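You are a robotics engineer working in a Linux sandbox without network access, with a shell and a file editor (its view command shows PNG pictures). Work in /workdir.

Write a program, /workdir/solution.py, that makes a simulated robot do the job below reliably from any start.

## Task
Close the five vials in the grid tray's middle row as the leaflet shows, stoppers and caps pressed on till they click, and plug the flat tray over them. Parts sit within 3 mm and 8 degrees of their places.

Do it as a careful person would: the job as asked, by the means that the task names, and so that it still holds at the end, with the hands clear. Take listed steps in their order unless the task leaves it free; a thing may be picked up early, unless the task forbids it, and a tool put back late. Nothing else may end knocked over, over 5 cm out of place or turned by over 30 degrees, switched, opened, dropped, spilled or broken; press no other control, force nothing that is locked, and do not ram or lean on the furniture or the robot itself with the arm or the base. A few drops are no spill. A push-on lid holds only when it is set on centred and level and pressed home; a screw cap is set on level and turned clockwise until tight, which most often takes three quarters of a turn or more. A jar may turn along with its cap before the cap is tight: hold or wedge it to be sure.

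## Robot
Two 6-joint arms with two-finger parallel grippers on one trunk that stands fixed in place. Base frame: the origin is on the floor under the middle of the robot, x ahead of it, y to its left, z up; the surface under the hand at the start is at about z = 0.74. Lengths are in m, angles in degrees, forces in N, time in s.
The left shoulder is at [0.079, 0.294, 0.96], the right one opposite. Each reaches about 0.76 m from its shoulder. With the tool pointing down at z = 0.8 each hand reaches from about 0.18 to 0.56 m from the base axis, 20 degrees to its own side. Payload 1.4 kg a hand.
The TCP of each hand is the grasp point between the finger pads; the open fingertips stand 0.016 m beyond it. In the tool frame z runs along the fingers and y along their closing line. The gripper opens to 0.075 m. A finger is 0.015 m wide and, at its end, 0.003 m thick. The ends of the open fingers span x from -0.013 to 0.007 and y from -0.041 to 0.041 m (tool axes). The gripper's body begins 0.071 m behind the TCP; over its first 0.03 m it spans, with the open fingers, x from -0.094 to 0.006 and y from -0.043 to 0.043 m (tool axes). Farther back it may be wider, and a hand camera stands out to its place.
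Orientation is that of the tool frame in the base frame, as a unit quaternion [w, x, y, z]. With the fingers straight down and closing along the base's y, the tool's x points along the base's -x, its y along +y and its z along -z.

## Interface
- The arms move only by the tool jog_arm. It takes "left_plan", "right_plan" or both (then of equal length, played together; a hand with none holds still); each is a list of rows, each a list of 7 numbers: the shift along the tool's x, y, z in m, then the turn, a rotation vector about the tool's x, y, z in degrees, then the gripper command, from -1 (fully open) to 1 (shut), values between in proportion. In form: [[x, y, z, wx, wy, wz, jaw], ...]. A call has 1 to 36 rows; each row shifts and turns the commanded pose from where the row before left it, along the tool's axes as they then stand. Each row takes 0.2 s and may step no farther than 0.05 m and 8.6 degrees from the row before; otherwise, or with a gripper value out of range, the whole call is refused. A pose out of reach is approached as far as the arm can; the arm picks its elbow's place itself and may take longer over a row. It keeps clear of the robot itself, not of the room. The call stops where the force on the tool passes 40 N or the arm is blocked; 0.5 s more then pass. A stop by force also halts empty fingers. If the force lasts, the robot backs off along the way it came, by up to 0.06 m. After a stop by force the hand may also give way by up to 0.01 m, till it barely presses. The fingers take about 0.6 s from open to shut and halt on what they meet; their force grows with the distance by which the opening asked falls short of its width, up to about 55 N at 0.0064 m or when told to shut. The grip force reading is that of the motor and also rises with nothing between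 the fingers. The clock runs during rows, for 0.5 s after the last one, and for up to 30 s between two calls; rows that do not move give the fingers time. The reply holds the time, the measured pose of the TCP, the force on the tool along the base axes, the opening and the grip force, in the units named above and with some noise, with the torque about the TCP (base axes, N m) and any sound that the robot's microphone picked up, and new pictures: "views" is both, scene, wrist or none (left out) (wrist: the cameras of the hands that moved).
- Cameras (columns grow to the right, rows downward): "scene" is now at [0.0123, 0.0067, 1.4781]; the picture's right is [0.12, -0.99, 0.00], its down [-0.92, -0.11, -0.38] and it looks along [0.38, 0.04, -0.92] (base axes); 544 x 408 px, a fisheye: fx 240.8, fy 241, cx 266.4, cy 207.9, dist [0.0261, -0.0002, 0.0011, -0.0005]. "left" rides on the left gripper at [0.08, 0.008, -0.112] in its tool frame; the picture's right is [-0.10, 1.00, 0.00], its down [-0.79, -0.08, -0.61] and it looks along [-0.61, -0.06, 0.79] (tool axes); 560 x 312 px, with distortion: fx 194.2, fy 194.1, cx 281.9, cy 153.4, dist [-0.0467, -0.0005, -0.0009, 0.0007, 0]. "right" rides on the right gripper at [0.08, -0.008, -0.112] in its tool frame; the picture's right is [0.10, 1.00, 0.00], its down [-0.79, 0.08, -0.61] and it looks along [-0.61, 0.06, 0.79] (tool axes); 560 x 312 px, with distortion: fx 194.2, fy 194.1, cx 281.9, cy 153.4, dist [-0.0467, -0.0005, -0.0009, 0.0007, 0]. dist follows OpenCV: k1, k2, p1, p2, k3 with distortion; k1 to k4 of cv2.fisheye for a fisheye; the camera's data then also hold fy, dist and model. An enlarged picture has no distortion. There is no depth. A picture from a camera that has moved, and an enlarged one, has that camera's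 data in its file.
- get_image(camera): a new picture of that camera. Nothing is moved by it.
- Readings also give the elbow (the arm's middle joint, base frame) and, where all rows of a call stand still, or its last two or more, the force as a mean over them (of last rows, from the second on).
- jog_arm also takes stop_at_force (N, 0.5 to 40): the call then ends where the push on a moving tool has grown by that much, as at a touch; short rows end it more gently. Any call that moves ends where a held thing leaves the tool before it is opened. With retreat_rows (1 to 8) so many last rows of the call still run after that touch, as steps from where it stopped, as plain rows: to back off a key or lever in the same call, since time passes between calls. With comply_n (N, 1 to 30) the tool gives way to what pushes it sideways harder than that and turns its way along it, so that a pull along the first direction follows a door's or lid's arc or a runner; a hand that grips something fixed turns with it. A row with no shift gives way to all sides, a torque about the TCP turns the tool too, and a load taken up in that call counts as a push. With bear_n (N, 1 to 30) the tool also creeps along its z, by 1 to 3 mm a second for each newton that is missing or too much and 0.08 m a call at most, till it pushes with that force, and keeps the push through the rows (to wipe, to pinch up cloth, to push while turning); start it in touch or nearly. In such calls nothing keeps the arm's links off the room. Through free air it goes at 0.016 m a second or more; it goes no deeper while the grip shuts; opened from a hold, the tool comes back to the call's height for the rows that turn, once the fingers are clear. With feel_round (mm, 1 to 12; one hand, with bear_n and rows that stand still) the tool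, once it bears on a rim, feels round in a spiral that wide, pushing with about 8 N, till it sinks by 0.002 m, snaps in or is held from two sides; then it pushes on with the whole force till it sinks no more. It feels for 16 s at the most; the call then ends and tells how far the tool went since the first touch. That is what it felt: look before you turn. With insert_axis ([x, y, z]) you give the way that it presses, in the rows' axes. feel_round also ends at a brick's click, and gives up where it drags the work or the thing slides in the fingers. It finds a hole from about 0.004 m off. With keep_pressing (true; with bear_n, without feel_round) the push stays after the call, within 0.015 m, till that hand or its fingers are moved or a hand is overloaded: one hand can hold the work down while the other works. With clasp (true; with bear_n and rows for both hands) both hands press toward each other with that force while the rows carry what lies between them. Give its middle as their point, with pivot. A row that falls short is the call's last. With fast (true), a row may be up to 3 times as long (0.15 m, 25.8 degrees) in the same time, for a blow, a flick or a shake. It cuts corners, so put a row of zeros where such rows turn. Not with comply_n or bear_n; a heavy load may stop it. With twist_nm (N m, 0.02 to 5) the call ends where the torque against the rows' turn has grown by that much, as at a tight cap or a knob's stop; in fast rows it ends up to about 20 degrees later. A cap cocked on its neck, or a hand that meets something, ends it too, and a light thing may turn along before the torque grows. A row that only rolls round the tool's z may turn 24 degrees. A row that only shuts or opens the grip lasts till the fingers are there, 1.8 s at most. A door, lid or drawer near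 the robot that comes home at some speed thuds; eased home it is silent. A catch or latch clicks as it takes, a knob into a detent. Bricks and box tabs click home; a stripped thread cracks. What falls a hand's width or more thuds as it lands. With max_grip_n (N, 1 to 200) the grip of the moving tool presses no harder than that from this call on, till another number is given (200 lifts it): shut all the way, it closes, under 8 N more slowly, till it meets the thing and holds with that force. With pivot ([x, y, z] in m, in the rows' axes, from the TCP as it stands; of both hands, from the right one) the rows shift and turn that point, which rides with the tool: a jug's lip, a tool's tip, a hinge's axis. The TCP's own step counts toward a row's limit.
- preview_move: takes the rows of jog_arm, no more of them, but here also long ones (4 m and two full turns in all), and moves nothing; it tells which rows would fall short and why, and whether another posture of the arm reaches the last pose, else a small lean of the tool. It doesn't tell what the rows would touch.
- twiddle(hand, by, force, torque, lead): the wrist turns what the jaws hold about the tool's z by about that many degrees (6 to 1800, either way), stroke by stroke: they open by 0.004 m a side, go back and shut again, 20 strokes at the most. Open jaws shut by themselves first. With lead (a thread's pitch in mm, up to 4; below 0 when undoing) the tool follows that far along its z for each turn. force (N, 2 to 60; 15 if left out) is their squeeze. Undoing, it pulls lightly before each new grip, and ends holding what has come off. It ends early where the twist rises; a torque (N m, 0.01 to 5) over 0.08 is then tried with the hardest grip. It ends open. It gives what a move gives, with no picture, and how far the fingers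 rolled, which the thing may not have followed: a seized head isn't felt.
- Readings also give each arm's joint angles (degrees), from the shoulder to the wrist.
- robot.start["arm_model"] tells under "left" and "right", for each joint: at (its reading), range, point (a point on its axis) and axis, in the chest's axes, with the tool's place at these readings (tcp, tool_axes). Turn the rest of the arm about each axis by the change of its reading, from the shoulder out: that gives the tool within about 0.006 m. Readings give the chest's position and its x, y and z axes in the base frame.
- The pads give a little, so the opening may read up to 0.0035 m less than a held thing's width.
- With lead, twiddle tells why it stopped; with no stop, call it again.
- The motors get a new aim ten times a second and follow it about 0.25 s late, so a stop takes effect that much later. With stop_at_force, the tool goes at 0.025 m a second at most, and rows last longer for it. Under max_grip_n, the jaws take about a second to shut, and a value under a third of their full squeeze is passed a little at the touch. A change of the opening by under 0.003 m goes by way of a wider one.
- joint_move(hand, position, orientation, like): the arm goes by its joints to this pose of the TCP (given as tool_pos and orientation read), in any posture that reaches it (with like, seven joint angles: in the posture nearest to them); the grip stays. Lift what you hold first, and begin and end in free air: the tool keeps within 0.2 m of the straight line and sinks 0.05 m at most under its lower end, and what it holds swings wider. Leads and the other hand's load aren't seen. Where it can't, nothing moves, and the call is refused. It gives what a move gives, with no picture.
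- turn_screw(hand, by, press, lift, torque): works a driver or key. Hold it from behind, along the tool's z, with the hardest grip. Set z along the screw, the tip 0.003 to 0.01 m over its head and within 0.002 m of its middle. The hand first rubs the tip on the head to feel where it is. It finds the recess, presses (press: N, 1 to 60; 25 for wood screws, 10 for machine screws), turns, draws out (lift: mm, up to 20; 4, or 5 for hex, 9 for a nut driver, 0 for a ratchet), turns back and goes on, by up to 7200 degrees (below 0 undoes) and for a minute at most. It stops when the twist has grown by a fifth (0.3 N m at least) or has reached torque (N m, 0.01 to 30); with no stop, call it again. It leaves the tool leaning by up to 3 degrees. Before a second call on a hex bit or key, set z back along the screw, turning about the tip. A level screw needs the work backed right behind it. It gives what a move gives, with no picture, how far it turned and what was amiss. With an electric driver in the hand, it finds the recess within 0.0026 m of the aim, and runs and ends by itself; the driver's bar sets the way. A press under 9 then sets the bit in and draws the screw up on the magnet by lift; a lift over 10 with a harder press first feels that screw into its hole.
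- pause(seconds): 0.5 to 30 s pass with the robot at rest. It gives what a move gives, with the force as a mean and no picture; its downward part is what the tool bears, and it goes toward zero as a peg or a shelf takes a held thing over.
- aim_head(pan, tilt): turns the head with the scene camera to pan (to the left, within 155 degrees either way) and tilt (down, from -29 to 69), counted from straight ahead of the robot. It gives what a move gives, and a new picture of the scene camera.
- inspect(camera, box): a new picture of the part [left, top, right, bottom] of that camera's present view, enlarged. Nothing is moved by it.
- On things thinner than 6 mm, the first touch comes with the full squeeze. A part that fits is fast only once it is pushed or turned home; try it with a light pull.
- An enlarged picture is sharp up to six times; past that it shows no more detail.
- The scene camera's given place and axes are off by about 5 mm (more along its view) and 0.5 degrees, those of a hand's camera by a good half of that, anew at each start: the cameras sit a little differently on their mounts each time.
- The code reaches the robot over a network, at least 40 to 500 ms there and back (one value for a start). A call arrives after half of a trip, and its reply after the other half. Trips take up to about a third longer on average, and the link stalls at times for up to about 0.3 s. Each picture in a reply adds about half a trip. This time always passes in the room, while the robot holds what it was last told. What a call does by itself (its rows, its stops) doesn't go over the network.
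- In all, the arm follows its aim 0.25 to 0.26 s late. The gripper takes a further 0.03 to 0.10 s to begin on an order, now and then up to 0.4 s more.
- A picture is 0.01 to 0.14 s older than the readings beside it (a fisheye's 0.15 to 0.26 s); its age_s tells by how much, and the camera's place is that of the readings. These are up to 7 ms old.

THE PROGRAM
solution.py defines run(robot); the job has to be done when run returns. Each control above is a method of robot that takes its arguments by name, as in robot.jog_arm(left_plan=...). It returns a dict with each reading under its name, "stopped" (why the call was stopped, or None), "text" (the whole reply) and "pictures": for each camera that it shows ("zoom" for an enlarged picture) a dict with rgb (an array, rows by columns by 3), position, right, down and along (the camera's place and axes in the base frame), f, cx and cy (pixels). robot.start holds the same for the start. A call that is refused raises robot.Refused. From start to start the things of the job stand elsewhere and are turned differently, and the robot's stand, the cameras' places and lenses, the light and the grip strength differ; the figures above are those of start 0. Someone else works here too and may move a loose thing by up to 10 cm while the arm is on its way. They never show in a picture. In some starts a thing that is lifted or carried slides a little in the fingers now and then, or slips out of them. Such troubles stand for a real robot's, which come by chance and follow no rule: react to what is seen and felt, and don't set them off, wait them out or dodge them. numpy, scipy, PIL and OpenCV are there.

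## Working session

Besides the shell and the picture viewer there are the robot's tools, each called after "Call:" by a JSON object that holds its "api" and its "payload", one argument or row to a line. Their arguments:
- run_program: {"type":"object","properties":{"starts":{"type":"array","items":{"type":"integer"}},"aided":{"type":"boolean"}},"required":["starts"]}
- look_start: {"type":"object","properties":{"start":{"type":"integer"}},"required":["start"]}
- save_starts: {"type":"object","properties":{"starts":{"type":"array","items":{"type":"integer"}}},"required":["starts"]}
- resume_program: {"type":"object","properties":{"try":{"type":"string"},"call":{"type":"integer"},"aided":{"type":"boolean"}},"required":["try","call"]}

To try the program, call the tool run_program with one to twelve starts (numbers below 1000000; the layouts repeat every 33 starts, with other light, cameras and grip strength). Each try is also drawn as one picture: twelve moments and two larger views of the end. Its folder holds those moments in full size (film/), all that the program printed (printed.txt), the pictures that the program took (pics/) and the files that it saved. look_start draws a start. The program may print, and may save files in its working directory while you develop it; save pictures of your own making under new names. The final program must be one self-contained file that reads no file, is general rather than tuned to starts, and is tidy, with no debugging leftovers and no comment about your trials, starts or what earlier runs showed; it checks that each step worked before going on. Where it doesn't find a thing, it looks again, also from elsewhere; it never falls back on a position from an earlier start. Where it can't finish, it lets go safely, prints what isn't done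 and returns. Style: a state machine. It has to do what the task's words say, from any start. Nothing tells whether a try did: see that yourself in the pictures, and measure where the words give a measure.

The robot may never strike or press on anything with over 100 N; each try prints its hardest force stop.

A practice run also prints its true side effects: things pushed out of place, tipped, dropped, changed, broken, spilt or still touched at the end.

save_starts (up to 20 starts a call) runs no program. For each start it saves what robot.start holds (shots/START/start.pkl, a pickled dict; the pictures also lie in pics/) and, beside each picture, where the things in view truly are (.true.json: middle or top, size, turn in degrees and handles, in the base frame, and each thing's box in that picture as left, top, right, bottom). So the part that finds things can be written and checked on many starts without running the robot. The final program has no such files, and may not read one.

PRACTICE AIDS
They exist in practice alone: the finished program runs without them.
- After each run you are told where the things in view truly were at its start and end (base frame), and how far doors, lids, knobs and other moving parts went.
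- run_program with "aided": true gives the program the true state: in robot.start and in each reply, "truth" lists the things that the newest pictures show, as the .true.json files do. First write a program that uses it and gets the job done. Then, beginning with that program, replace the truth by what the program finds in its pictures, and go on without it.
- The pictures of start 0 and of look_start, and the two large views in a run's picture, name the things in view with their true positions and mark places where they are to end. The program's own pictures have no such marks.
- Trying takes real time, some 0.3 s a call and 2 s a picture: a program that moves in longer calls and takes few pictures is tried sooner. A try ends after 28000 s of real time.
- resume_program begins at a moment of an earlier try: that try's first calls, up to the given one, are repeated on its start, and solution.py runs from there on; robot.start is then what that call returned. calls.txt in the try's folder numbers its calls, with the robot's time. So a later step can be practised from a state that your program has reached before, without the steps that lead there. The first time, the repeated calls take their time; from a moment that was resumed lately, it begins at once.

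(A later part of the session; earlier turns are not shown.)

```bash
cd /workdir; cat src/50_handling.py
```

```text
# ---------------------------------------------------------------- close work

FINE = 0.5 * MM
LIGHT_PUSH = 3.0


def sight_tray(view, guess):
    spread = [0.03, 0.03, 0.02, 0.03, 0.03, 0.1]
    image, guesses = whiteness(view.rgb), guess + np.outer(both_ways(9 * MM, 3 * MM), Z)
    start = seek(view, image, tray_outline, guesses, disc(np.eye(3), 15 * MM, 2 * MM), 2 * MM, 0.03)[0]
    match = match_edges(view, image, tray_outline, start, spread, (3 * MM, 1.5 * MM, 0, 0), 0.08)
    elsewhere = find_tray(view, guess.p, 0.15, spread) if match.share < 0.88 else None
    if match.share < 0.5 or elsewhere and elsewhere.merit > 1.25 * match.merit:
        raise Trouble("the grid tray is not where it was seen")
    return match.pose


def close_view(arm, kind, pose, radius):
    return arm.look_at(pose(kind.shape.centre), 0.9 * kind.shape.size + radius + MM)


def seek_part(view, kind, guesses, radius, above=-np.inf, pace=FINE):
    """The guesses, the likeliest first, each moved by `radius` at most; only what is `above` that height counts."""
    return seek(view, kind.feature(view.rgb), partial(kind.outline, above=above), guesses,
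                disc(view.pose.R, radius, pace), pace, kind.contrast)


def fit_part(view, image, kind, guesses, spread, axes=np.eye(3), above=-np.inf):
    return best_of(match_edges(view, image, partial(kind.outline, above=above), guess, spread,
                               (1.4 * FINE, FINE, 0.6 * FINE), kind.contrast, axes, centre=kind.shape.centre)
                   for guess in guesses)


def fit_resting(view, kind, guess, radius):
    """The best match of a small part that rests in the way of the guess, within `radius` of it."""
    guesses = seek_part(view, kind, guess + np.outer(both_ways(12 * MM, 3 * MM), unit(guess.p - view.pose.p)), radius)
    return fit_part(view, kind.feature(view.rgb), kind, guesses,
                    [0.02, 0.02, 0.012, 0.01, 0.01, 1e-4 + np.sin(guess.tilt) ** 4])


def fit_any_rest(view, kind, guess, radius):
    """The same for a part that may have fallen over; it is taken to rest otherwise only if that fits clearly better."""
    match, others = fit_resting(view, kind, guess, radius), []
    for tilt in kind.rests:
        poses = kind.turns @ spun(X, tilt * DEG) @ Pose(-kind.shape.centre) + guess(kind.shape.centre)
        if tilt % 180 == 0:
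            others.append(fit_resting(view, kind, poses[0], radius))
        elif match.share < 0.8:
            others += [fit_resting(view, kind, pose, 4 * MM) for pose in seek_part(view, kind, poses, radius, pace=MM)]
    other = best_of(each for each in others if not is_alike(each.pose, guess))
    return other if other.merit > 1.08 * match.merit else match


def is_alike(pose, other):
    return pose.axis @ other.axis > np.cos(20 * DEG)


def sight_resting(arm, kind, guess, radius, fit=fit_resting):
    if kind is COVERS:
        return sight_cover(arm.look(), guess, arm.pose.p, Z, [2 * MM, 3 * MM, 3 * MM, 0.04, 0.02, 0.02])
    match = fit(close_view(arm, kind, guess, radius), kind, guess, radius)
    if match.share < 0.5:
        raise Trouble(f"the {kind.name} is not where it was seen")
    return match.pose


def look_for(arm, kind, place, scene):
    """The pose of a loose part that the hand's camera finds round the place, or None."""
    chart = TableMap([arm.look()], place, 0.12 + kind.shape.size)
    chart.top = scene.map.value(scene.map.top, chart.grid)
    for thing in scene.things:
        if thing.shape in (LEAFLET, COVER, CLOSED_VIAL) or thing.shape is TRAY and kind in (VIALS, COVERS):
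            chart.hide(*thing, 5)
    if kind is COVERS:
        return chart.find_cover(scene.white)
    for spot in chart.spots(kind, 3):
        on_tray = TRAY.distance(scene.tray.inverse(chart.on_level(spot, TRAY_TOP + 7 * MM))) < 10 * MM
        guess = Pose(chart.on_level(spot, (TRAY_TOP if on_tray else TABLE) + 9 * MM) - kind.shape.centre)
        match = fit_any_rest(close_view(arm, kind, guess, 18 * MM), kind, guess, 18 * MM)
        if match.share > (0.6 if kind is VIALS else 0.78):
            return match.pose
    return None


def sight_held(arm, kind, held):
    """The part's pose in the tool's frame: midway between the pads, it can only slide along them and turn on them."""
    view = close_view(arm, kind, arm.pose @ held, 5 * MM)
    middle, closing = view.tool @ Pose(held(kind.shape.centre) * [1, 0, 1]), view.tool.R[:, 1]
    up = unit(np.cross(closing, middle.p - view.pose.p))
    slants = np.arctan2(held.axis[0], held.axis[2]) + both_ways(24 * DEG, 2 * DEG)
    guesses = middle @ spun(Y, slants) @ Pose(-kind.shape.centre)
    found = seek(view, kind.feature(view.rgb), kind.outline, guesses, np.outer(both_ways(7 * MM, FINE / 2), up),
                 FINE, kind.contrast)
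    match = fit_part(view, colours(view.rgb), kind, [guesses[0], found[0]], [0.01, FINE, 1.5 * MM, 0.005, 0.05, 0.005],
                     np.c_[up, closing, np.cross(up, closing)])
    return view.tool.inverse @ match.pose if match.share > 0.45 else held


def sight_seated(arm, kind, seat):
    """How far the part is from home, or None if it is not to be seen there."""
    view = close_view(arm, kind, seat, 6 * MM)
    above = (kind.entry - kind.home if kind in (VIALS, STOPPERS) else 0) - MM
    match = fit_part(view, kind.feature(view.rgb), kind, seek_part(view, kind, seat[None], 6 * MM, above),
                     [0.003, 0.003, 0.015, 0.05, 0.05, 1e-4], above=above)
    return norm(match.pose(kind.shape.centre) - seat(kind.shape.centre)) if match.share > 0.4 else None


def shows_stopper(view, cap, hole):
    """Whether a dark stopper is to be seen over that hole of the white tray, beneath the lifted cap."""
    view.hide(CAP, cap, 0)
    rings = hole(np.array([circle(48) * 8 * MM + Z * (STOPPERS.home + 11 * MM), circle(48) * 21 * MM]))
    (stopper, tray), seen = view.sample(rings)[..., 1], view.shows(view.project(rings[0]))
    return not seen.any() or np.median(stopper[seen]) < 0.5 * np.percentile(tray, 80)


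def sight_cover(view, guess, near, free_axis, spread):
    """The cover's pose. The spread holds at the point `near`, for its length, for `free_axis` and square to both."""
    image, pivot = colours(view.rgb), Pose(guess(COVER.nearest(guess.inverse(near))))
    third = unit(np.cross(guess.R @ [1, 0, 0.01], free_axis))
    angle, roll = combinations(both_ways(min(3 * spread[4], 24 * DEG), DEG), both_ways(3 * spread[3], 4 * DEG))
    rolled = guess @ Pose(SLAB.centre) @ spun(X, roll) @ Pose(-SLAB.centre)
    starts = seek(view, image, hollow_cover_outline, pivot @ spun(free_axis, angle) @ pivot.inverse @ rolled,
                  disc(view.pose.R, 18 * MM, 1.5 * MM), 1.5 * MM, COVERS.contrast)
    match = best_of(match_edges(view, image, hollow_cover_outline, guess, spread, (3 * MM, 1.5 * MM, 0, 0), COVERS.contrast,
                                np.c_[np.cross(free_axis, third), free_axis, third], start, guess.inverse(pivot.p))
                    for start in [guess] + starts[:12])
    if match.share < 0.5:
        raise Trouble("the cover is not where it should be")
    return match.pose


def sight_held_cover(view, tool, held):
    """The cover's pose in the tool's frame; it turns most easily about the pads' closing line."""
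    return tool.inverse @ sight_cover(view, tool @ held, tool.p, tool.R[:, 1], [4 * MM, 1.2 * MM, 4 * MM, 0.14, 0.3, 0.008])


def follow_tray(view, tray):
    """The grid tray's place on the table, from the little of it that the picture may show."""
    view.hide(CLOSED_ROW, tray)
    if view.shows(drawn(view, tray_outline, tray)[1]).sum() < 30:
        return tray
    match = match_edges(view, whiteness(view.rgb), tray_outline, tray, TableMap.ON_TABLE / 5, (4 * MM, 2 * MM, 0), 0.08)
    if match.share < 0.4:
        raise Trouble("the grid tray has been moved")
    return match.pose


def is_held(arm, grip):
    return -5 * MM < arm.opening - grip.widths < 3 * MM


def approach(kind, plan, things, blind=False):
    """Brings the open fingers near a part; gives the part's pose as the hand's camera sees it from there."""
    tool = plan.part @ plan.grip.poses
    plan.arm.asked_opening = plan.grip.widths + FINGER_PLAY
    travel(plan.arm, tool + kind.way_out(tool, plan.grip.exits), things, rest=4)
    return plan.part if blind else sight_resting(plan.arm, kind, plan.part, 14 * MM, fit_any_rest)


def grasp(kind, plan, part, blind=False):
    """Closes the fingers on the part, guided by the hand's camera; gives the part's pose in the tool's frame."""
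    arm, grip, pads = plan.arm, plan.grip.poses, Z * 10 * MM
    way_out = kind.way_out(part @ grip, plan.grip.exits)
    try:
        for share in (0.8, 0.5):
            arm.settle(part @ grip + share * way_out, (1.5 + 2.5 * abs(unit(way_out))) * MM, pads, 4)
        arm.slide(part @ grip + 0.15 * way_out, rest=2)
        if kind in SMALL_PARTS and not blind:
            part = sight_resting(arm, kind, part, 4 * MM)
        arm.settle(part @ grip, kind.precision, pads, 10)
        arm.grip(0, kind.squeeze)
        if not is_held(arm, plan.grip):
            raise Trouble(f"the fingers have not closed on the {kind.name}")
    except Trouble:
        let_go(arm, kind, plan.grip)
        raise
    held = arm.pose.inverse @ part
    return held + Y * -held(grip(pads))[1]


def let_go(arm, kind, grip):
    arm.asked_opening = max(arm.opening + 8 * MM, grip.widths + FINGER_PLAY - 4 * MM * (kind in SMALL_PARTS))
    arm.relax(rest=3)
    arm.nudge(kind.way_out(arm.pose, grip.exits))


def lower(arm, goal, point, touch, push):
    """Lowers a point of the tool toward its place at `goal` till it presses with `push`, or till there is a click.

    More than `touch` above that place it should be in free air, so the force that is read there is the joints' friction.
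    A level hand gives way at the wrist, and is steered back. A stretched arm skids, a millimetre or so for each newton.
    """
    friction, steering = 2.0, 0.3 * Z if goal.axis[2] < -0.3 else 0.4
    for _ in range(45):
        miss = goal(point) - arm.pose(point)
        free = -miss[2] > touch
        if free:
            friction = np.clip(arm.force[2], friction, 4)
        load = max(arm.force[2] - friction, norm(miss[:2]) / MM * (miss[2] > -MM))
        if arm.snapped or load > push + 3 * free or miss[2] > 12 * MM:
            return
        step = arm.give(point, -Z) if load > LIGHT_PUSH else np.r_[-2 * MM * Z, 0, 0, 0]
        arm.nudge(step + arm.step_at(point, 0.5 * miss * [1, 1, 0], steering * arm.pose.step_to(goal)[3:]), rest=0)


def work_in(arm, goal, point):
    """Stirs pins that rest in their funnels till they sink."""
    for _ in range(3):
        if (arm.pose(point) - goal(point))[2] > 2 * MM:
            arm.drive([(arm.aim + shift, 6 * MM) for shift in (*circle(8) * 4 * MM, 0 * X)])
            lower(arm, goal + (arm.pose(point) - goal(point)) * [1, 1, 0], point, np.inf, LIGHT_PUSH + 1)
```

```bash
cd /workdir; cat src/60_job.py
```

```text
# ---------------------------------------------------------------- the job, as a state machine

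State = Enum("State", "SURVEY CALIBRATE CHOOSE SEARCH PICK HAND_OVER SET_DOWN CARRY ALIGN INSERT TUG PRESS "
                      "CHECK RECOVER FINISH DONE")


class Job:
    """Each state is the method of its name, which returns the next state. A Trouble leads to RECOVER."""
    PATIENCE = 8
    # Where to try again, in mm, along the camera's line of sight and across it.
    TRIAL_OFFSETS = ((0, 0), (0, 0), (-1.1, 0), (1.1, 0), (0, 1.2), (0, -1.2), (-2.2, 0), (2.2, 0))

    def __init__(self, robot):
        self.robot, self.head, self.random = robot, Head(robot), np.random.default_rng(1)
        self.arms = [Arm(robot, side) for side in ("left", "right")]
        self.stacks, self.covered = np.zeros(5, int), False
        self.scene, self.plan = None, NO_PLAN
        self.held = None              # the part's pose in the tool's frame
        self.tray = None              # the grid tray's pose, as last seen
        self.home = None              # the part's final pose in the grid tray's frame
        self.unchecked = False        # a part has been brought to its seat, and not yet looked at there
        self.attempts = self.troubles = self.regrips = 0

    def step(self, state):
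        return getattr(self, state.name.lower())()

    def run(self, state=State.SURVEY):
        while state is not State.DONE:
            try:
                state = self.step(state)
            except Exception as trouble:
                print(f"{state.name.lower()}: {trouble}")
                self.troubles += 1
                state = State.RECOVER if self.troubles <= self.PATIENCE + 3 else State.FINISH

    @property
    def kind(self):
        return (*SMALL_PARTS, COVERS)[self.stacks.min()]

    @property
    def arm(self):
        return self.plan.arm

    @property
    def things(self):
        return self.scene.things if self.scene else [Thing(TRUNK, Pose())]

    @property
    def planner(self):
        seats = [2] if self.kind is COVERS else np.flatnonzero(self.stacks == self.stacks.min())
        return Planner(self.scene, self.kind, seats, self.arms, self.troubles, self.regrips)

    @property
    def onward(self):
        """The state that takes the held part where the plan has it go."""
        return {ON_TABLE: State.SET_DOWN, IN_THE_AIR: State.HAND_OVER}.get(self.plan.place, State.CARRY)

    @property
    def blind(self):
        """Whether the hand that is to take a small part will not see it then."""
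        tools, things = self.plan.part @ self.plan.grip.poses[None], self.scene.without(self.plan.part.p)
        return self.kind in SMALL_PARTS and is_hidden(self.arm, tools, tools(FINGER_TIP * Z), things).all()

    @property
    def true_grip(self):
        return self.plan.grip._replace(poses=self.held.inverse)

    @property
    def grip_will_do(self):
        """Whether the part sits in the fingers much as planned, so that the hand has room at the seat."""
        hand = placed(self.plan.target @ self.held.inverse[None], hand_balls(self.arm.opening))
        return (is_held(self.arm, self.plan.grip) and norm(self.held.inverse.step_to(self.plan.grip.poses)[3:]) < 14 * DEG
                and clearance(hand, self.scene.without(self.plan.target.p))[0] > -GRAZE)

    @property
    def load(self):
        return placed(self.held, self.kind.shape.balls)

    @property
    def seat(self):
        return self.tray @ self.home

    @property
    def trial_offset(self):
        sight = spun(Z, bearing(self.seat.p - self.arm.pose(self.arm.mount.p)))
        return sight(np.r_[self.TRIAL_OFFSETS[self.attempts], 0] * MM)

    def tool_over_seat(self, height):
        """The tool's pose that has the held part's foot at that height over the tray."""
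        return self.seat @ self.held.inverse + Z * (height - self.kind.home)

    def around(self, arm):
        """All that may be in that arm's way."""
        return self.things + [other.body(other.pose, other.opening, self.load if self.holds(other) else NO_LOAD)
                              for other in self.arms if other is not arm]

    def holds(self, arm):
        return self.held is not None and arm is self.arm

    def adopt(self, plan):
        self.plan, self.tray = plan, self.scene.tray
        self.home = self.tray.inverse @ plan.target
        self.attempts, self.unchecked, plan.arm.snapped = 0, False, False

    def go_for(self, part):
        """Plans anew for a part that a hand's camera has made out."""
        part += Z * max(0, TABLE - part(self.kind.shape.points)[:, 2].min())
        self.scene.replace(self.kind.shape, part)
        self.adopt(self.planner.fetch([part]))
        self.park([arm for arm in self.arms if arm is not self.arm])
        return State.PICK

    def park(self, arms=None):
        for arm in arms or sorted(self.arms, key=self.holds):
            if self.holds(arm):
                self.bring(parking_pose(arm, self.things, self.load))
            elif norm(arm.pose.p - arm.park.p) > 0.04:
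                travel(arm, arm.park, self.around(arm))

    def bring(self, tool):
        travel(self.arm, tool, self.things, self.load, 20 * MM + 0.18 * self.kind.shape.size)
        self.check_grip()

    def check_grip(self):
        if self.arm.opening < 2 * MM:
            self.held = None
            raise Trouble(f"the {self.kind.name} has slipped out of the fingers")

    def sight_load(self):
        """Finds the part in the fingers. The cover is too large for the hand's camera; the head's picture is given back."""
        arm = self.arm
        self.check_grip()
        if self.kind in SMALL_PARTS:
            self.held = sight_held(arm, self.kind, self.held)
            return None
        view = self.head.look_at(arm.pose(self.held(COVER.centre)), 0.18)
        arm.hide_in(view)
        self.held = sight_held_cover(view, arm.pose, self.plan.grip.poses.inverse)
        view.hide(COVER, arm.pose @ self.held)
        return view

    def tray_from_hand(self):
        """The grid tray's pose; a camera that is hardly above it is not asked."""
        if self.arm.pose(self.arm.mount.p)[2] < self.tray.p[2] + 20 * MM:
            return self.tray
        view = self.arm.look()
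        for seat in np.flatnonzero(self.stacks):
            view.hide(CLOSED_VIAL, self.tray @ Pose(HOLES[seat]))
        return sight_tray(view, self.tray)

    def sight_work(self):
        view = self.sight_load()
        self.tray = follow_tray(view, self.tray) if view else self.tray_from_hand()

    def release(self):
        self.arm.relax()
        self.scene.things.append(Thing(self.kind.shape, self.arm.pose @ self.held))
        self.held = None
        let_go(self.arm, self.kind, self.plan.grip)

    def leave_in_seat(self):
        self.attempts = 0
        self.release()
        return State.PRESS if self.kind.clicks and not self.arm.snapped else State.CHECK

    def try_again(self):
        self.arm.relax()
        self.attempts += 1
        return State.ALIGN

    def survey(self):
        self.park()
        self.scene = Scene(self.head.overview((0, 10, -10)[self.troubles % 3]), self.stacks)
        return State.CHOOSE if all(arm.calibrated for arm in self.arms) else State.CALIBRATE

    def choose(self):
        if self.held is not None:
            self.adopt(self.planner.put_away(self.arm, self.true_grip, self.troubles < 4))
            return self.onward
        if self.troubles > self.PATIENCE:
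            return State.FINISH
        if not self.scene.loose(self.kind) or self.troubles == self.PATIENCE // 2:
            return State.SEARCH
        self.adopt(self.planner.fetch(self.scene.loose(self.kind)))
        return State.SEARCH if self.blind else State.PICK

    def search(self):
        """Looks for the next part with the hands' cameras, place by place."""
        for place in self.scene.hiding_places(self.kind):
            arm, other = sorted(self.arms, key=lambda each: norm(each.base - place))
            self.park([other])
            arm.asked_opening = FULLY_OPEN
            tools = arm.model.tool(lookouts(arm, place + circle(8) * 50 * MM, self.things, 45 * MM, self.random)[:6])
            if len(tools):
                travel(arm, tools[unit(tools(arm.mount.p) - place)[:, 2].argmax()], self.things, rest=4)
                part = look_for(arm, self.kind, place, self.scene)
                if part is not None:
                    return self.go_for(part)
        raise Trouble(f"the hands' cameras find no {self.kind.name}")

    def calibrate(self):
        """Looks at the grid tray from postures that differ widely, and fits the arm's model to what is seen."""
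        arm, tray = next(arm for arm in self.arms if not arm.calibrated), self.scene.tray
        arm.asked_opening = FULLY_OPEN
        arm.sightings, visited, mounted = [], [], False
        while len(arm.sightings) < 7 and len(visited) < 12:
            margin = 55 * MM if len(arm.sightings) < 3 else 35 * MM
            options = lookouts(arm, tray(HOLES), self.things, margin, self.random)
            novelty = norm(options[:, None] - visited).min(1) if visited else -norm(options - options.mean(0))
            visited.append(options[novelty.argmax()])
            travel(arm, arm.model.tool(visited[-1]), self.things, margin=margin, rest=5)
            mounted = mounted or arm.find_mount()
            match = find_tray(arm.look(), tray.p, 0.05, [0.05] * 3 + [0.1] * 3)
            if mounted and match:
                arm.learn(tray, match.pose)
        self.survey()
        if len(arm.sightings) < 5 or norm(self.scene.tray(SOCKETS) - tray(SOCKETS)).max() > 3 * MM:
            raise Trouble(f"the {arm.side} hand has too few views of the grid tray where it now is")
        arm.calibrated = True
        return State.CHOOSE if arm is self.arms[-1] else State.CALIBRATE

    def pick(self):
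        if self.regrips > 2 * self.PATIENCE:
            return State.FINISH
        part = approach(self.kind, self.plan, self.things, self.blind)
        others = self.scene.without(self.plan.part.p)
        if not is_alike(part, self.plan.part):
            self.scene.things, self.regrips = others, self.regrips + 1
            return self.go_for(part)
        self.held, self.scene.things = grasp(self.kind, self.plan, part, self.blind), others
        self.arm.nudge(Z * (35 if self.kind is COVERS else 20) * MM, rest=0)
        return self.onward

    def hand_over(self):
        """Holds the cover out, and lets go of it once the other hand has it."""
        giver, grip = self.arm, self.plan.grip
        self.bring(self.plan.target @ self.held.inverse)
        with suppress(Trouble):
            self.sight_load()
        giver.settle(self.plan.target @ self.held.inverse, 5 * MM, turn_within=2 * DEG)
        plan = self.planner.take_over(giver, self.true_grip)
        self.held = grasp(self.kind, plan, approach(self.kind, plan, self.around(plan.arm)))
        self.adopt(plan)
        let_go(giver, self.kind, grip)
        travel(giver, giver.park, self.around(giver))
        self.regrips += 1
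        return self.onward

    def carry(self):
        self.bring(self.tool_over_seat(HOVER))
        self.sight_work()
        if norm(self.seat.p - self.plan.target.p) > 15 * MM:
            raise Trouble("the grid tray has been moved")
        self.unchecked = True
        return State.ALIGN

    def align(self):
        arm, kind = self.arm, self.kind
        arm.slide(self.tool_over_seat(kind.entry + 9 * MM), rest=3)
        self.sight_work()
        if self.attempts == len(self.TRIAL_OFFSETS):
            raise Trouble(f"the {kind.name} does not go home")
        if not self.grip_will_do:
            raise Trouble(f"the {kind.name} has turned in the fingers")
        above = self.tool_over_seat(kind.entry + 6 * MM) + self.trial_offset
        arm.settle(above, np.array([0.8, 0.8, 2.5]) * MM, self.held.p, 7, min(1.2 * DEG, 1.2 * MM / kind.shape.size))
        self.sight_work()
        return State.INSERT

    def insert(self):
        """Sets the part in lightly. Only a cap that is seen to be on is then pressed while it is held."""
        arm, kind = self.arm, self.kind
        goal = self.tool_over_seat(kind.home) + self.trial_offset
        lower(arm, goal, self.held.p, kind.entry - kind.home + MM, LIGHT_PUSH + 0.6 * self.attempts)
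        if kind is COVERS:
            work_in(arm, goal, self.held.p)
        self.sight_work()
        part = self.seat.inverse @ arm.pose @ self.held
        inside = part(kind.feet)[:, 2].max() < kind.leeway and part.tilt < 10 * DEG
        if inside and kind is CAPS:
            lower(arm, arm.pose, self.held.p, np.inf, 14)
            return self.leave_in_seat() if arm.snapped else State.TUG
        return self.leave_in_seat() if inside or arm.snapped else self.try_again()

    def tug(self):
        """A cap that was not heard to click is lifted a little: if it is fast, vial and stopper come along."""
        arm = self.arm
        arm.relax()
        arm.settle(self.tool_over_seat(CAPS.entry + 7 * MM), MM, self.held.p)
        self.sight_work()
        if shows_stopper(arm.look(), arm.pose @ self.held, self.tray @ Pose(HOLES[self.plan.place])):
            return self.try_again()
        lower(arm, self.tool_over_seat(CAPS.home), self.held.p, 3 * MM, LIGHT_PUSH)
        return self.leave_in_seat() if norm(arm.pose(self.held.p) - self.seat.p) < 6 * MM else self.try_again()

    def press(self):
        """Presses on the part's middle with the fingertips."""
        arm, kind = self.arm, self.kind
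        arm.asked_opening = 4 * MM
        tip, top = FINGER_TIP * Z + finger_flare(0) * X, Z * kind.shape.height
        travel(arm, pressing_pose(arm, tip, self.seat(top + 20 * MM * Z), self.things), self.things, rest=3)
        if kind is not COVERS:
            self.tray = self.tray_from_hand()
        touching = arm.pose + (self.seat(top) - arm.pose(tip))
        arm.slide(touching + 10 * MM * Z)
        arm.settle(touching + 10 * MM * Z, np.array([1, 1, 3]) * MM, tip)
        self.attempts += 1
        lower(arm, touching, tip, 5 * MM, 6 + 4 * self.attempts)
        arm.relax()
        arm.nudge(10 * MM * Z, rest=0)
        arm.asked_opening = 40 * MM
        arm.nudge(20 * MM * Z, rest=2)
        return State.CHECK

    def distance_from_home(self):
        """How far the part that was let go lies from its place, or None if it is not to be seen there."""
        if self.kind is COVERS:
            self.park()
            view = self.head.look_at(self.seat(SLAB.centre), 0.175)
            try:
                cover = sight_cover(view, self.seat, self.seat.p, Z, [2 * MM, 0.03, 2 * MM, 0.1, 0.01, 0.1])
            except Trouble:
                return None
            view.hide(COVER, cover)
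            self.tray = follow_tray(view, self.tray)
            return norm(cover(SOCKETS + SLAB.centre) - self.seat(SOCKETS + SLAB.centre)).max()
        for step in np.array([[0, 0, 0], [0, 0, 25], [-15, 0, 20]]) * MM:
            self.arm.nudge(step)
            self.tray = self.tray_from_hand()
            miss = sight_seated(self.arm, self.kind, self.seat)
            if miss is not None:
                return miss
        return None

    def check(self):
        """Counts the part once it has clicked or is seen to be home; what is seen to be off is pressed again first."""
        snapped, miss = self.arm.snapped, self.distance_from_home()
        home = miss is not None and miss < 3 * MM
        if miss is not None and not (home and snapped >= self.kind.clicks) and self.attempts < 3:
            return State.PRESS
        self.unchecked = False
        if not (snapped or home):
            raise Trouble(f"the {self.kind.name} is not in its seat")
        if self.kind is COVERS:
            self.covered = True
            return State.FINISH
        self.stacks[self.plan.place] += 1
        self.troubles = self.regrips = 0
        return State.SURVEY

    def set_down(self):
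        arm = self.arm
        self.bring(self.plan.target @ self.held.inverse + 40 * MM * Z)
        with suppress(Trouble):
            self.sight_load()
        self.bring(self.plan.target @ self.held.inverse + 20 * MM * Z)
        points = self.held(self.kind.shape.points)
        touching = arm.pose + Z * (TABLE - arm.pose(points)[:, 2].min())
        arm.settle(touching + 12 * MM * Z, 3 * MM)
        lower(arm, touching, np.zeros(3), 5 * MM, LIGHT_PUSH)
        part = arm.pose @ self.held
        self.release()
        self.regrips += 1
        return State.SURVEY if self.kind is COVERS or is_alike(self.plan.target, Pose()) else self.go_for(part)

    def recover(self):
        """Takes the load off the hand and lifts it out of whatever it is in."""
        arm = self.arm
        if arm and arm.pose.p[2] < TABLE + 0.12:
            arm.relax()
            arm.nudge(30 * MM * Z)
        self.attempts = 0
        return State.CHECK if self.unchecked and self.held is None else State.SURVEY

    def finish(self):
        """Leaves the hands empty and clear, and tells what is not done."""
        with suppress(Exception):
            while self.held is not None and self.regrips < 3 * self.PATIENCE:
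                self.step(self.choose())
        with suppress(Exception):
            self.park()
        missing = [f"the {kind.name} of place {seat + 1}"
                   for seat, count in enumerate(self.stacks) for kind in SMALL_PARTS[count:]]
        print("The job is done." if self.covered else "Not fitted: " + ", ".join(missing + ["the cover"]))
        return State.DONE


def run(robot):
    Job(robot).run()
```

```bash
cd /workdir; cat dev/ed.py; cat dev/trace.py; cat dev/d1.py dev/d2.py; cat dev/build.sh
```

```text
def sub(path,*pairs):
    s=open(path).read()
    for a,b in zip(pairs[::2],pairs[1::2]):
        assert s.count(a)==1,(s.count(a),a)
        s=s.replace(a,b)
    open(path,'w').write(s)
def between(path,a,b,new):
    s=open(path).read(); i=s.index(a); j=s.index(b,i) if b else len(s)
    open(path,'w').write(s[:i]+new+s[j:])
import time as _t
_J=[None]; _R=[None]; _C={}; _T=[]
def _truth(name,near):
    r=_R[0].last_truth or []
    c=[t for t in r if t['name'].endswith(name)]
    return min(c,key=lambda t:norm(np.array(t['centre'])-near),default=None)
_me=match_edges; _M=[]
def match_edges(view,image,outline,guess,*a,**k):
    m=_me(view,image,outline,guess,*a,**k); f=sys._getframe(1)
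    _M.append((view,outline,guess,m,view.pose,np.packbits(view.clear))); _M[:]=[max(_M,key=lambda e:e[3].merit)]
    return m
def _sight(name):
    f=globals()[name]
    def g(*a,**k):
        _M.clear(); who=sys._getframe(1); r=None
        while who.f_code.co_name.upper() not in State.__members__ and who.f_back: who=who.f_back
        try: r=f(*a,**k); return r
        finally:
            if _M:
                view,outline,guess,m,cam,clear=max(_M,key=lambda e:e[3].merit); _M.clear()
                guess=next(x for x in a if isinstance(x,Pose)); guess=a[0].pose@guess if name=='sight_held' else guess; d=guess.step_to(m.pose); t=''
                if name=='sight_cover' and (t:=_truth('cover tray',guess.p)): t=(m.pose(COVER.centre)-t['centre'])*1e3,t.get('tilt'),'%.1f'%wrap(bearing(m.pose.R[:,0])/DEG-t['yaw'],180)
                print(f'    #{_R[0].n} {name.split("_")[1]}',d[:3]*1e3,d[3:]/DEG,'tilt %.1f'%(m.pose.tilt/DEG),round(m.share,2),m.count,*(t or ()))
                tool=view.tool or Pose(); eye=m.pose.inverse(cam.p)
                _R[0].note('match',dict(n=_R[0].n,cam=(cam.p,cam.R),tool=(tool.p,tool.R),guess=(guess.p,guess.R),pose=(m.pose.p,m.pose.R),share=m.share,who=who.f_code.co_name,fn=name,kind=_J[0].kind.name,pts=m.pose(drawn(view,outline,m.pose)[0]),clear=clear,tray=_J[0].tray and (_J[0].tray.p,_J[0].tray.R)))
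    globals()[name]=g
for _n in ('sight_tray','sight_resting','sight_held','sight_seated','sight_cover','follow_tray','fit_any_rest'): _sight(_n)
def _wrap(name):
    f=getattr(Job,name)
    def g(self,*a,**k):
        print(f'#{_R[0].n} t={max(x.reply["t"] for x in self.arms):.0f} {name.upper()} {self.kind.name} {self.stacks}',flush=True)
        if name in ('survey','choose','pick','hand_over','align','recover','carry','set_down','press'): _save(self,f'job_{_R[0].n}_{name}.pkl')
        _C[name]=_C.get(name,0)+1
        try: r=f(self,*a,**k)
        except Exception as t:
            _T.append(f'#{_R[0].n} {name}: {t!r}'[:110].replace('Trouble',''))
            if not isinstance(t,Trouble): import traceback; traceback.print_exc(file=sys.stdout)
            raise
        if (name in ('choose','hand_over') and r is not State.SEARCH or r is State.PICK) and self.plan.arm:
            p=self.plan; print('   plan',p.arm.side,'seat',p.place,'cost %.1f'%p.cost,'part',p.part.p*1e3,'tilt %.0f'%(p.part.tilt/DEG),'slant %.0f'%(180-p.grip.poses.tilt/DEG),p.grip.poses.p*1e3,(p.arm.model.solve(p.part@p.grip.poses)/DEG).round(),(p.arm.model.solve(p.target@p.grip.poses)/DEG).round())
        if name=='survey': print('   seen',[len(self.scene.loose(k)) for k in (*SMALL_PARTS,COVERS)],'tray',self.scene.tray.p*1e3,'%.1f'%(bearing(self.scene.tray.R[:,0])/DEG))
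        if name=='calibrate': A=[x for x in self.arms if x.calibrated][-1]; print('   errors',A.model.errors[:11]/DEG,A.model.errors[17:20]*1e3,'mount',(A.mount.p-A.given_mount.p)*1e3)
        return r
    setattr(Job,name,g)
for _s in State:
    if _s is not State.DONE: _wrap(_s.name.lower())
_learn=Arm.learn
def _l(self,p,q):
    before=norm(q.p-p.p); f=self.pose.inverse@q; _learn(self,p,q); print('   learn %.1f %.1f'%(before*1e3,norm((self.pose@f).p-p.p)*1e3))
Arm.learn=_l
_lower=lower
def lower(arm,goal,point,*a,**k):
    target=goal(point)
    n=arm.drive; out=[]; R0=arm.pose; F=spun(Z,bearing(target-arm.pose(arm.mount.p))).R
    def nn(legs,*a,**k):
        tag='W' if len(legs)>1 else 'P' if norm(arm.aim.step_to(legs[0][0])[3:5])>1e-6 else ''
        n(legs,*a,**k); d=(arm.pose(point)-target)@F*1e3; out.append(tag+'(%.1f %.1f %.1f|%.0f%s)'%(*d,arm.force[2],' '+arm.reply['heard'] if 'heard' in arm.reply else ''))
    arm.drive=nn
    try: return _lower(arm,goal,point,*a,**k)
    finally: del arm.drive; print('    lower',*out,'turn %.1f'%(norm(R0.step_to(arm.pose)[3:])/DEG),'w %.1f'%(arm.opening*1e3))
_SING={n:v for n,v in list(globals().items()) if isinstance(v,(Kind,Shape))}
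def _save(job,path):
    import gzip
    class P(pickle.Pickler):
        def persistent_id(s,o):
            if o is _R[0]: return 'robot'
            if isinstance(o,TableMap): return ('map',{k:(v.astype('uint8') if k=='rgb' else v) for k,v in o.__dict__.items() if k in ('size','focal','centre','model','dist','pose','top','tool')})
            if isinstance(o,(Kind,Shape)): return next((n for n,v in _SING.items() if v is o),None)
            if isinstance(o,type) and globals().get(o.__name__) is o: return o.__name__
    with gzip.open(path,'wb',1) as f: P(f).dump(job)
def _load(path):
    import gzip
    class U(pickle.Unpickler):
        def persistent_load(s,i):
            if isinstance(i,tuple): m=TableMap.__new__(TableMap); m.__dict__.update(i[1]); return m
            return _R[0] if i=='robot' else globals()[i]
    with gzip.open(path,'rb') as f: return U(f).load()
def setup(job): return State.SURVEY
RESUME=None
def run(robot):
    _R[0]=robot=Rec(robot)
    if RESUME:
        import glob; run_,n,name=RESUME; _J[0]=_load(f'/workdir/runs/{run_}/job_{n}_{name}.pkl'); setup(_J[0]); st=State[name.upper()]
    else: _J[0]=Job(robot); st=setup(_J[0])
    _J[0].run(st); print(' '*3000+'\nEND',_J[0].stacks,_J[0].covered,{k:v for k,v in _C.items() if k in ('pick','hand_over','insert','press','set_down','search')},*_T[:8],sep='; ')
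# experiment: let parts fall from low heights, to get lying parts and pictures of them
def setup(job):
    st=State.SURVEY
    while st is not State.CHOOSE: st=job.step(st)
    rnd=np.random.default_rng(int(job.scene.tray.p[0]*1e4)); spots=[]
    for i,k in enumerate((1,1,1,2,2,2,0,1,2)):
        try:
            job.stacks[:]=k; job.survey()
            parts=[p for p in job.scene.loose(job.kind) if all(norm((p.p-s)[:2])>.04 for _,s in spots)]
            job.adopt(job.planner.fetch(parts)); job.pick(); a=job.arm
            P=job.planner.free_places(job.things,(0,))
            P=[p.p for p in P if norm((p.p-a.base)[:2])<.45 and p.p[0]>.32 and p.p[1]>-.2]
            P.sort(key=lambda p:-clearance(np.r_[p,0][None,None],job.things,.2)[0])
            p=P[0] if i<7 else job.scene.tray(np.array([.115*(1 if i==7 else -1),.035,0]))
            pitch=(45 if i>=7 else [-25,65,-10][i%3])*DEG
            for pitch in pitch+np.r_[0:40:5]*DEG*np.sign(30*DEG-pitch):
                tool=leaning(bearing(p-a.base),pitch)+p+Z*(.03 if i>=7 else .09)
                if slack(a.model.solve(tool))>0: break
            job.bring(tool); a.asked_opening=.05; a.relax(rest=8); job.held=None; spots.append((k,p))
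        except Trouble as t: print('trouble',t)
    job.stacks[:]=0; job.survey()
    seen={}
    for x in (.3,.45,.6):
        for y in (-.3,-.1,.1,.3):
            job.head.look_at(np.array([x,y,TABLE]),.11)
            for t in _R[0].last_truth: seen[t['name'],tuple(t['centre'])]=t
    for t in seen.values():
        if t['name'].split()[-1] in ('vial','stopper','cap') and (t.get('tilt',0)>10 or t['centre'][2]>.77):
            print('FALLEN',t); c=np.array(t['centre']); a=min(job.arms,key=lambda a:norm(a.base-c))
            try:
                if norm(a.pose.p-a.park.p)<.04: job.park()
                O=lookouts(a,c+circle(6)*.03,job.things,.03,rnd); a.asked_opening=FULLY_OPEN
                for o in O[:3]:
                    travel(a,a.model.tool(o),job.things,rest=4); v=a.look(); z=a.look_at(c,.035)
                    _R[0].note('fallen',dict(n=_R[0].n,t=t,wide=(v.pose.p,v.pose.R),zoom=(z.pose.p,z.pose.R),clear=np.packbits(v.clear),zclear=np.packbits(z.clear)))
            except Trouble as e: print('trouble',e)
    job.survey(); _save(job,'job_0_choose.pkl')
    return State.DONE
def run(robot,_run=run):
    global RESUME
    RESUME=('025_start%d'%min({616:2,570:5,558:15}.items(),key=lambda e:abs(e[0]-robot.start['t']))[1],0,'choose'); _run(robot)
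#!/bin/bash
cd /workdir; cat src/*.py > solution.py
if [ -n "$1" ]; then cat dev/exp_head.py "$@" >> solution.py; fi
python3 -m py_compile solution.py
```

```bash
cd /workdir; cat src/27_survey.py
```

```text
# ---------------------------------------------------------------- finding things on the table

WORKSPACE_MIDDLE = np.array([0.56, -0.03, TABLE])
WORKSPACE_HALF = np.array([0.41, 0.63])


def level_grid(middle, half, pace, height):
    """Points of a level grid; rows run along x, columns along y."""
    xs, ys = (np.arange(m - h, m + h, pace) for m, h in zip(middle, np.broadcast_to(half, 2)))
    return np.stack(np.broadcast_arrays(xs[:, None], ys, height), -1)


def opened(mask, size):
    return cv2.morphologyEx(mask.astype(np.uint8), cv2.MORPH_OPEN, cv2.getStructuringElement(cv2.MORPH_ELLIPSE, (size, size)))


def hole_spots(view, near, radius):
    """Round dark spots of a hole's size on the level of the tray's top."""
    pace = 1.5 * MM
    grid = level_grid(near[:2], radius, pace, TRAY_TOP)
    white = whiteness(view.sample(grid))
    dark = opened(white < 0.82 * cv2.morphologyEx(white, cv2.MORPH_CLOSE, np.ones((27, 27))), 3)
    _, _, stats, middles = cv2.connectedComponentsWithStats(dark)
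    area = stats[:, 4] * pace ** 2 / (np.pi * HOLE_RADIUS ** 2)
    fill = stats[:, 4] / stats[:, 2:4].max(1).clip(1) ** 2
    spots = middles[(area > 0.55) & (area < 1.6) & (fill > 0.55)]
    return grid[0, 0] + np.c_[spots[:, ::-1] * pace, np.zeros(len(spots))]


def tray_guesses(spots, expected, count=8):
    """The placements of the hole grid that explain most spots, each with its pairs (spot, hole)."""
    seen, model = spots[:, 0] + 1j * spots[:, 1], HOLES[:, 0] + 1j * HOLES[:, 1]
    guesses = []
    for a, b in itertools.permutations(seen, 2):
        factor = (b - a) / HOLE_PITCH
        if factor.imag < 0 or not 0.82 < abs(factor) < 1.2:
            continue
        for middle in a - factor * model:
            gaps = abs(seen[:, None] - middle - factor * model)
            near = np.flatnonzero(gaps.min(1) < 10 * MM)
            score = (1 - gaps.min(1)[near] / (20 * MM)).sum() - 10 * abs(middle - complex(*expected[:2]))
            guesses.append((score, middle, np.angle(factor), near, gaps.argmin(1)[near]))
    kept = []
    for _, middle, angle, near, holes in sorted(guesses, key=lambda guess: -guess[0]):
        if len(near) < 4 or len(kept) == count:
            break
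        pose = spun(Z, angle) + [middle.real, middle.imag, TRAY_TOP]
        if all(norm(pose(SOCKETS) - other(SOCKETS)).max() > 25 * MM for other, _, _ in kept):
            kept.append((pose, spots[near], HOLES[holes]))
    return kept


def find_tray(view, near, radius, spread):
    """The best match of the grid tray within `radius` of a point, or None."""
    matches, white = [], whiteness(view.rgb)
    for guess, spots, holes in tray_guesses(hole_spots(view, near, radius + 0.15), near):
        pixels = view.project(spots)
        step = robust_fit(lambda x: (view.project(guess.stepped(x)(holes)) - pixels).ravel(),
                          np.zeros(6), np.asarray(spread), 1.5, 6)
        matches.append(match_edges(view, white, tray_outline, guess, spread,
                                   (3 * MM, 1.5 * MM, 0), 0.08, start=guess.stepped(step)))
    best = best_of(matches)
    return best if best.share > 0.45 and best.count > 70 else None


class TableMap(View):
    """Pictures from one place, redrawn as if the camera looked straight down; later ones replace earlier ones."""
    PACE = 1.25 * MM
    ON_TABLE = np.array([0.03, 0.03, 1e-4, 1e-3, 1e-3, 0.2])

    def __init__(self, views, middle=WORKSPACE_MIDDLE, half=WORKSPACE_HALF):
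        grid = level_grid(middle, half, self.PACE, TABLE)
        rgb, seen = views[0].sample(grid), views[0].shows(views[0].project(grid))
        coarse = rgb.copy()
        for view in views[1:]:
            part = view.shows(view.project(grid))
            fine = view.sample(grid)[part]
            rgb[part] = fine * np.median((coarse[part][::7] + 1) / (fine[::7] + 1), 0)
        eye = views[0].pose.p
        cy, cx, f = (eye - grid[0, 0]) / self.PACE + [0.5, 0.5, 0]
        super().__init__({"rgb": rgb, "f": f, "cx": cx, "cy": cy, "position": eye, "right": Y, "down": X, "along": -Z})
        self.grid = grid
        self.clear &= seen
        self.compare_with_table()

    def compare_with_table(self):
        """Gives each pixel its colour relative to the bare table near it, and marks what is not table."""
        logs = np.log(cv2.GaussianBlur(self.rgb, (0, 0), 0.8) + 8)
        green = (logs[..., 1] - logs[..., 0] > 0.08) & (logs[..., 1] > logs[..., 2] - 0.1) & (self.clear > 0)
        table = np.median(logs[green][::11], 0) if green.sum() > 500 else np.zeros(3)
        for _ in range(2):
            self.light = (logs - table)[..., 1]
            self.red, _, self.blue = np.moveaxis(logs - table, 2, 0) - self.light
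            bare = (np.hypot(self.red, self.blue) < 0.12) & (self.light > -0.6) & (self.clear > 0)
            sums = cv2.resize(np.dstack([logs, bare]) * bare[..., None], None, fx=1 / 8, fy=1 / 8, interpolation=cv2.INTER_AREA)
            sums = cv2.GaussianBlur(sums, (0, 0), 5) + 0.01 * sums.mean((0, 1)) + 1e-9
            table = cv2.resize(sums[..., :3] / sums[..., 3:], bare.shape[::-1])
        self.bare = opened(bare, 3) > 0
        self.top = np.zeros_like(self.clear)
        for patch in sorted(self.patches(opened(bare, 9), 0.01), key=len)[-1:]:
            cv2.fillConvexPoly(self.top, cv2.convexHull(patch.astype(np.int32)), 1)

    def patches(self, mask, least, most=np.inf):
        """Pixels of the connected parts of a mask whose areas lie between the bounds."""
        _, labels, stats, _ = cv2.connectedComponentsWithStats(mask.astype(np.uint8) & self.clear)
        return [np.argwhere(labels[top:top + height, left:left + width] == label)[:, ::-1] + [left, top]
                for label, (left, top, width, height, area) in enumerate(stats)
                if label and least < area * self.PACE ** 2 < most]

    def find_tray(self, spread):
        match = find_tray(self, WORKSPACE_MIDDLE, 0.25, spread)
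        if match is None:
            raise Trouble("the grid tray is not to be seen")
        return match.pose

    def stains(self, image, cover):
        """At how many points the cover's slab is darker than elsewhere along it, with no post before it."""
        eye, face = cover.inverse(self.pose.p), level_grid((0, 0), (0.129, 0.019), 2 * MM, SLAB.centre[2])
        shades = self.value(image, cover(face))
        spots = face[shades < np.median(shades, 0) - 0.4]
        hidden = [post.blocks[-1].beside(spots, eye) < 3 * MM for post in POSTS if eye[2] < SLAB.centre[2]]
        return len(spots) - np.sum(hidden)

    def fit_cover(self, image, middle, lengthwise, tilt):
        """Its size gives its height but roughly, so it is put on the table if it is near; a likely pose counts more."""
        alone, level = abs(tilt) in COVERS.rests, TABLE + 2.5 * MM * (tilt == 0)
        guess = lengthwise @ COVERS.resting(tilt) + Z * level
        face = np.r_[guess(SLAB.centre)[:2], guess(SLAB.points)[:, 2].max() - 6 * MM]
        pose, share, count = match_edges(self, image, cover_outline, guess + (self.on_level(middle, face[2]) - face),
                                         [0.03, 0.03, 5 * MM, 0.015 if alone else 0.1, 0.04, 0.1],
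                                         (10 * MM, 5 * MM, 3 * MM, 0, 0), 0.15, lengthwise.R, centre=SLAB.centre)
        count /= 1 + self.stains(image, pose) / 100
        gap, sight = pose(COVER.points)[:, 2].min() - level, pose(SLAB.centre) - self.pose.p
        if abs(gap) > 16 * MM:
            return Match(pose, share, 0.6 * count * (gap > 0))
        return Match(pose + sight * -gap / sight[2], share, count * (1.2 if alone else 1))

    def find_cover(self, white):
        """Tries the cover at every roll on every long white patch."""
        image, matches = greyness(self.rgb) + self.light, []
        bright = (self.light + self.red > white - 0.25) & (self.blue > -0.4) & ~self.bare
        for patch in self.patches(opened(bright, 5) & self.top, 15e-4, 0.03):
            middle, sides, angle = cv2.minAreaRect(patch.astype(np.float32))
            if max(sides) * self.PACE > 0.2:
                lengthwise = spun(Z, -angle * DEG + (np.pi / 2 if sides[0] > sides[1] else 0))
                matches += [self.fit_cover(image, middle, lengthwise, tilt) for tilt in (-64, 64, *range(-165, 181, 15))]
        return best_of(match for match in matches if match.share > 0.4 and match.count).pose

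    def find_stand(self, cover):
        """The cover's stand: under the cover, or wherever much is left unexplained."""
        image = greyness(self.rgb)
        rest = cv2.distanceTransform(1 - opened(~self.bare & self.clear & self.top, 7), cv2.DIST_L2, 3) * self.PACE
        places = self.grid[::3, ::3][(opened(~self.bare, 25) & self.top & (rest < 45 * MM))[::3, ::3] > 0]
        guesses = seek(self, image, STAND.outline, Pose(places[:1]), places - places[0], 5 * MM, 0.05) if len(places) else []
        if cover is not None:
            beneath = Pose([[*cover(SLAB.centre)[:2], TABLE]])
            guesses += seek(self, image, STAND.outline, beneath, disc(np.eye(3), 30 * MM, 3 * MM), 4 * MM, 0.05)
        matches = [match_edges(self, image, STAND.outline, guess, self.ON_TABLE / 3, (6 * MM, 3 * MM, 0), 0.12)
                   for guess in guesses]
        return best_of(match for match in matches if match.share > 0.4 and match.count > 20).pose

    def value(self, image, points):
        at = np.clip(self.project(points) + 0.5, 0, self.size - 1).astype(int)
        return image[at[..., 1], at[..., 0]]

    def spots(self, kind, largest=1.0):
        """The middles of the patches that have the colour of a small part and, up to that factor, its size."""
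        grey = (abs(self.red - 0.26) < 0.13) & (abs(self.blue - 0.09) < 0.17)
        mask, least, most = {CAPS: (self.blue > 0.45, 350, 1000), VIALS: (grey & (self.light > -0.08), 170, 800),
                             STOPPERS: (grey & (self.light < -0.5), 170, 520)}[kind]
        mask = opened(mask & self.clear, 7) & cv2.dilate(self.top, np.ones((9, 9)))
        return [patch.mean(0) for patch in self.patches(mask, least * MM ** 2 / largest, most * MM ** 2 * largest)]

    def find_parts(self):
        """The small parts that stand upright on the table."""
        things = []
        for kind, height in ((CAPS, 7 * MM), (VIALS, 13 * MM), (STOPPERS, 9 * MM)):
            image = kind.feature(self.rgb)
            for spot in self.spots(kind):
                match = match_edges(self, image, kind.shape.outline, Pose(self.on_level(spot, TABLE + height) - Z * height),
                                    self.ON_TABLE * [1, 1, 1, 1, 1, 1e-3], (4 * MM, 0), 2 * kind.contrast)
                if match.share > 0.57:
                    things.append(Thing(kind.shape, match.pose))
                    self.hide(*things[-1], 3)
        return things

    def find_clutter(self):
        """Upright cylinders round all that is not table, shadow or a known thing, and tall boxes for the large."""
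        things, eye, tint = [], self.pose.p, np.hypot(self.red, self.blue)
        for patch in self.patches(opened(~self.bare & self.clear & self.top, 7), 2.5e-4):
            points = self.on_level(patch, TABLE)
            if np.percentile(self.value(tint, points), 70) < 0.1:
                continue
            frame = spun(Z, bearing(points.mean(0) - eye)) + [*eye[:2], TABLE]
            local = frame.inverse(points)
            (near, right, _), (far, left, _) = local.min(0), local.max(0)
            radius = (left - right) / 2
            if radius < 55 * MM:
                height = max(1.3 * (far - near - 2 * radius) / far * (eye[2] - TABLE), 10 * MM) + 6 * MM
                block = Block((radius / MM + 2, 0), (radius / MM + 2, height / MM))
                things.append(Thing(Shape(block), frame @ Pose([near + radius, left - radius, 0])))
            else:
                half = np.ptp(points, axis=0) / 2
                block = Block((1, 0), (1, min(2 * half.max() / MM, 280)), half=half[:2] / MM)
                things.append(Thing(Shape(block), Pose(points.min(0) + half)))
        return things


def find_leaflet(view, tray):
    """The board that stands behind the tray, or None."""
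    image = whiteness(view.rgb)
    guesses = spun(Z, both_ways(15 * DEG, 3 * DEG)) @ LEAFLET_LEAN + [tray.p[0] + 0.13, tray.p[1], TABLE]
    guess = seek(view, image, LEAFLET.outline, guesses, disc(np.eye(3), 0.22, 7 * MM), 9 * MM, 0.05)[0]
    match = match_edges(view, image, LEAFLET.outline, guess, TableMap.ON_TABLE, (20 * MM, 10 * MM, 0), 0.08)
    return match.pose if match.share > 0.35 else None


class Head:
    """The head camera, which looks down on the table."""

    def __init__(self, robot):
        self.robot, self.whole, self.mount = robot, None, None

    def overview(self, pan):
        """The whole picture, and enlarged tiles of the table."""
        self.whole = View(self.robot.aim_head(pan=pan, tilt=66)["pictures"]["scene"])
        views = [self.whole] + [self.look_at(WORKSPACE_MIDDLE + [x, y, 0], 0.21)
                                for x in (-0.19, 0.12) for y in (0.36, 0.01, -0.34)]
        if self.mount is None:
            self.mount = self.find_mount(views)
        for view in views:
            view.pose = view.pose @ self.mount
        return views

    @staticmethod
    def find_mount(views):
        """How far the camera is off its given pose, seeing that the grid tray lies flat on the table."""
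        tray, given = TableMap(views).find_tray([0.03, 0.03, 0.03, 0.015, 0.015, 0.2]), views[0].pose
        level = given.stepped(np.r_[0 * X, np.cross(tray.axis, Z)])
        return given.inverse @ level @ Pose(Z * (TRAY_TOP - level(given.inverse(tray.p))[2]) / level.axis[2])

    def look_at(self, point, radius):
        reply = self.robot.inspect(camera="scene", box=self.whole.box_around(point, radius))
        return View(reply["pictures"]["zoom"], self.whole.pose)


class Scene:
    """What stands on the table, as the head camera shows it. `stacks` counts the parts on each of the five seats."""

    def __init__(self, views, stacks):
        self.map = chart = TableMap(views)
        self.things = [Thing(TRUNK, Pose())]
        self.tray = chart.find_tray(chart.ON_TABLE)
        self.white = np.median(chart.value(chart.light + chart.red, self.tray((HOLES[1:5] + HOLES[5:9]) / 2)))
        self.add(TRAY, self.tray)
        for seat in np.flatnonzero(stacks):
            self.add(CLOSED_VIAL, self.tray @ Pose(HOLES[seat]))
        views[0].hide(TRAY, self.tray, 0)
        self.add(LEAFLET, find_leaflet(views[0], self.tray), 4)
        cover = chart.find_cover(self.white)
        self.add(COVER, cover)
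        self.add(STAND, chart.find_stand(cover))
        self.things += chart.find_parts()
        self.things += chart.find_clutter()

    def add(self, shape, pose, border=2):
        if pose is not None:
            self.things.append(Thing(shape, pose))
            self.map.hide(shape, pose, border)

    def loose(self, kind):
        return [thing.pose for thing in self.things if thing.shape is kind.shape]

    def hiding_places(self, kind):
        """Where a part may be: where one was seen, at patches of its colour, on the grid tray, or elsewhere on the table."""
        spots = [self.map.on_level(spot, TABLE) for spot in self.map.spots(kind, 2.5)] if kind in SMALL_PARTS else []
        y, x = combinations(np.linspace(0.36, -0.36, 5), [-0.22, -0.08, 0.06])
        return [*(pose.p for pose in self.loose(kind)), *(spot for spot in spots if norm(spot - self.tray.p) < 0.45),
                *self.tray(SOCKETS / 2), *np.c_[x, y, 0 * x + TABLE - TRAY_TOP] + self.tray.p]

    def replace(self, shape, pose):
        """Puts a part in the place of whatever loose thing was taken to be there."""
        sure, inside = {TRAY, STAND, COVER, CLOSED_VIAL} - {shape}, pose(shape.balls[:, :3])
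        self.things = [Thing(shape, pose)] + [thing for thing in self.things if thing.shape in sure
                                              or thing.shape.distance(thing.pose.inverse(inside)).min() > 3 * MM]

    def without(self, point):
        """All things but the part that stands at that point, or the vial under it."""
        return [thing for thing in self.things
                if norm(thing.pose(Z * 25 * MM * (thing.shape is CLOSED_VIAL)) - point) > 4 * MM or thing.shape is STAND]
```

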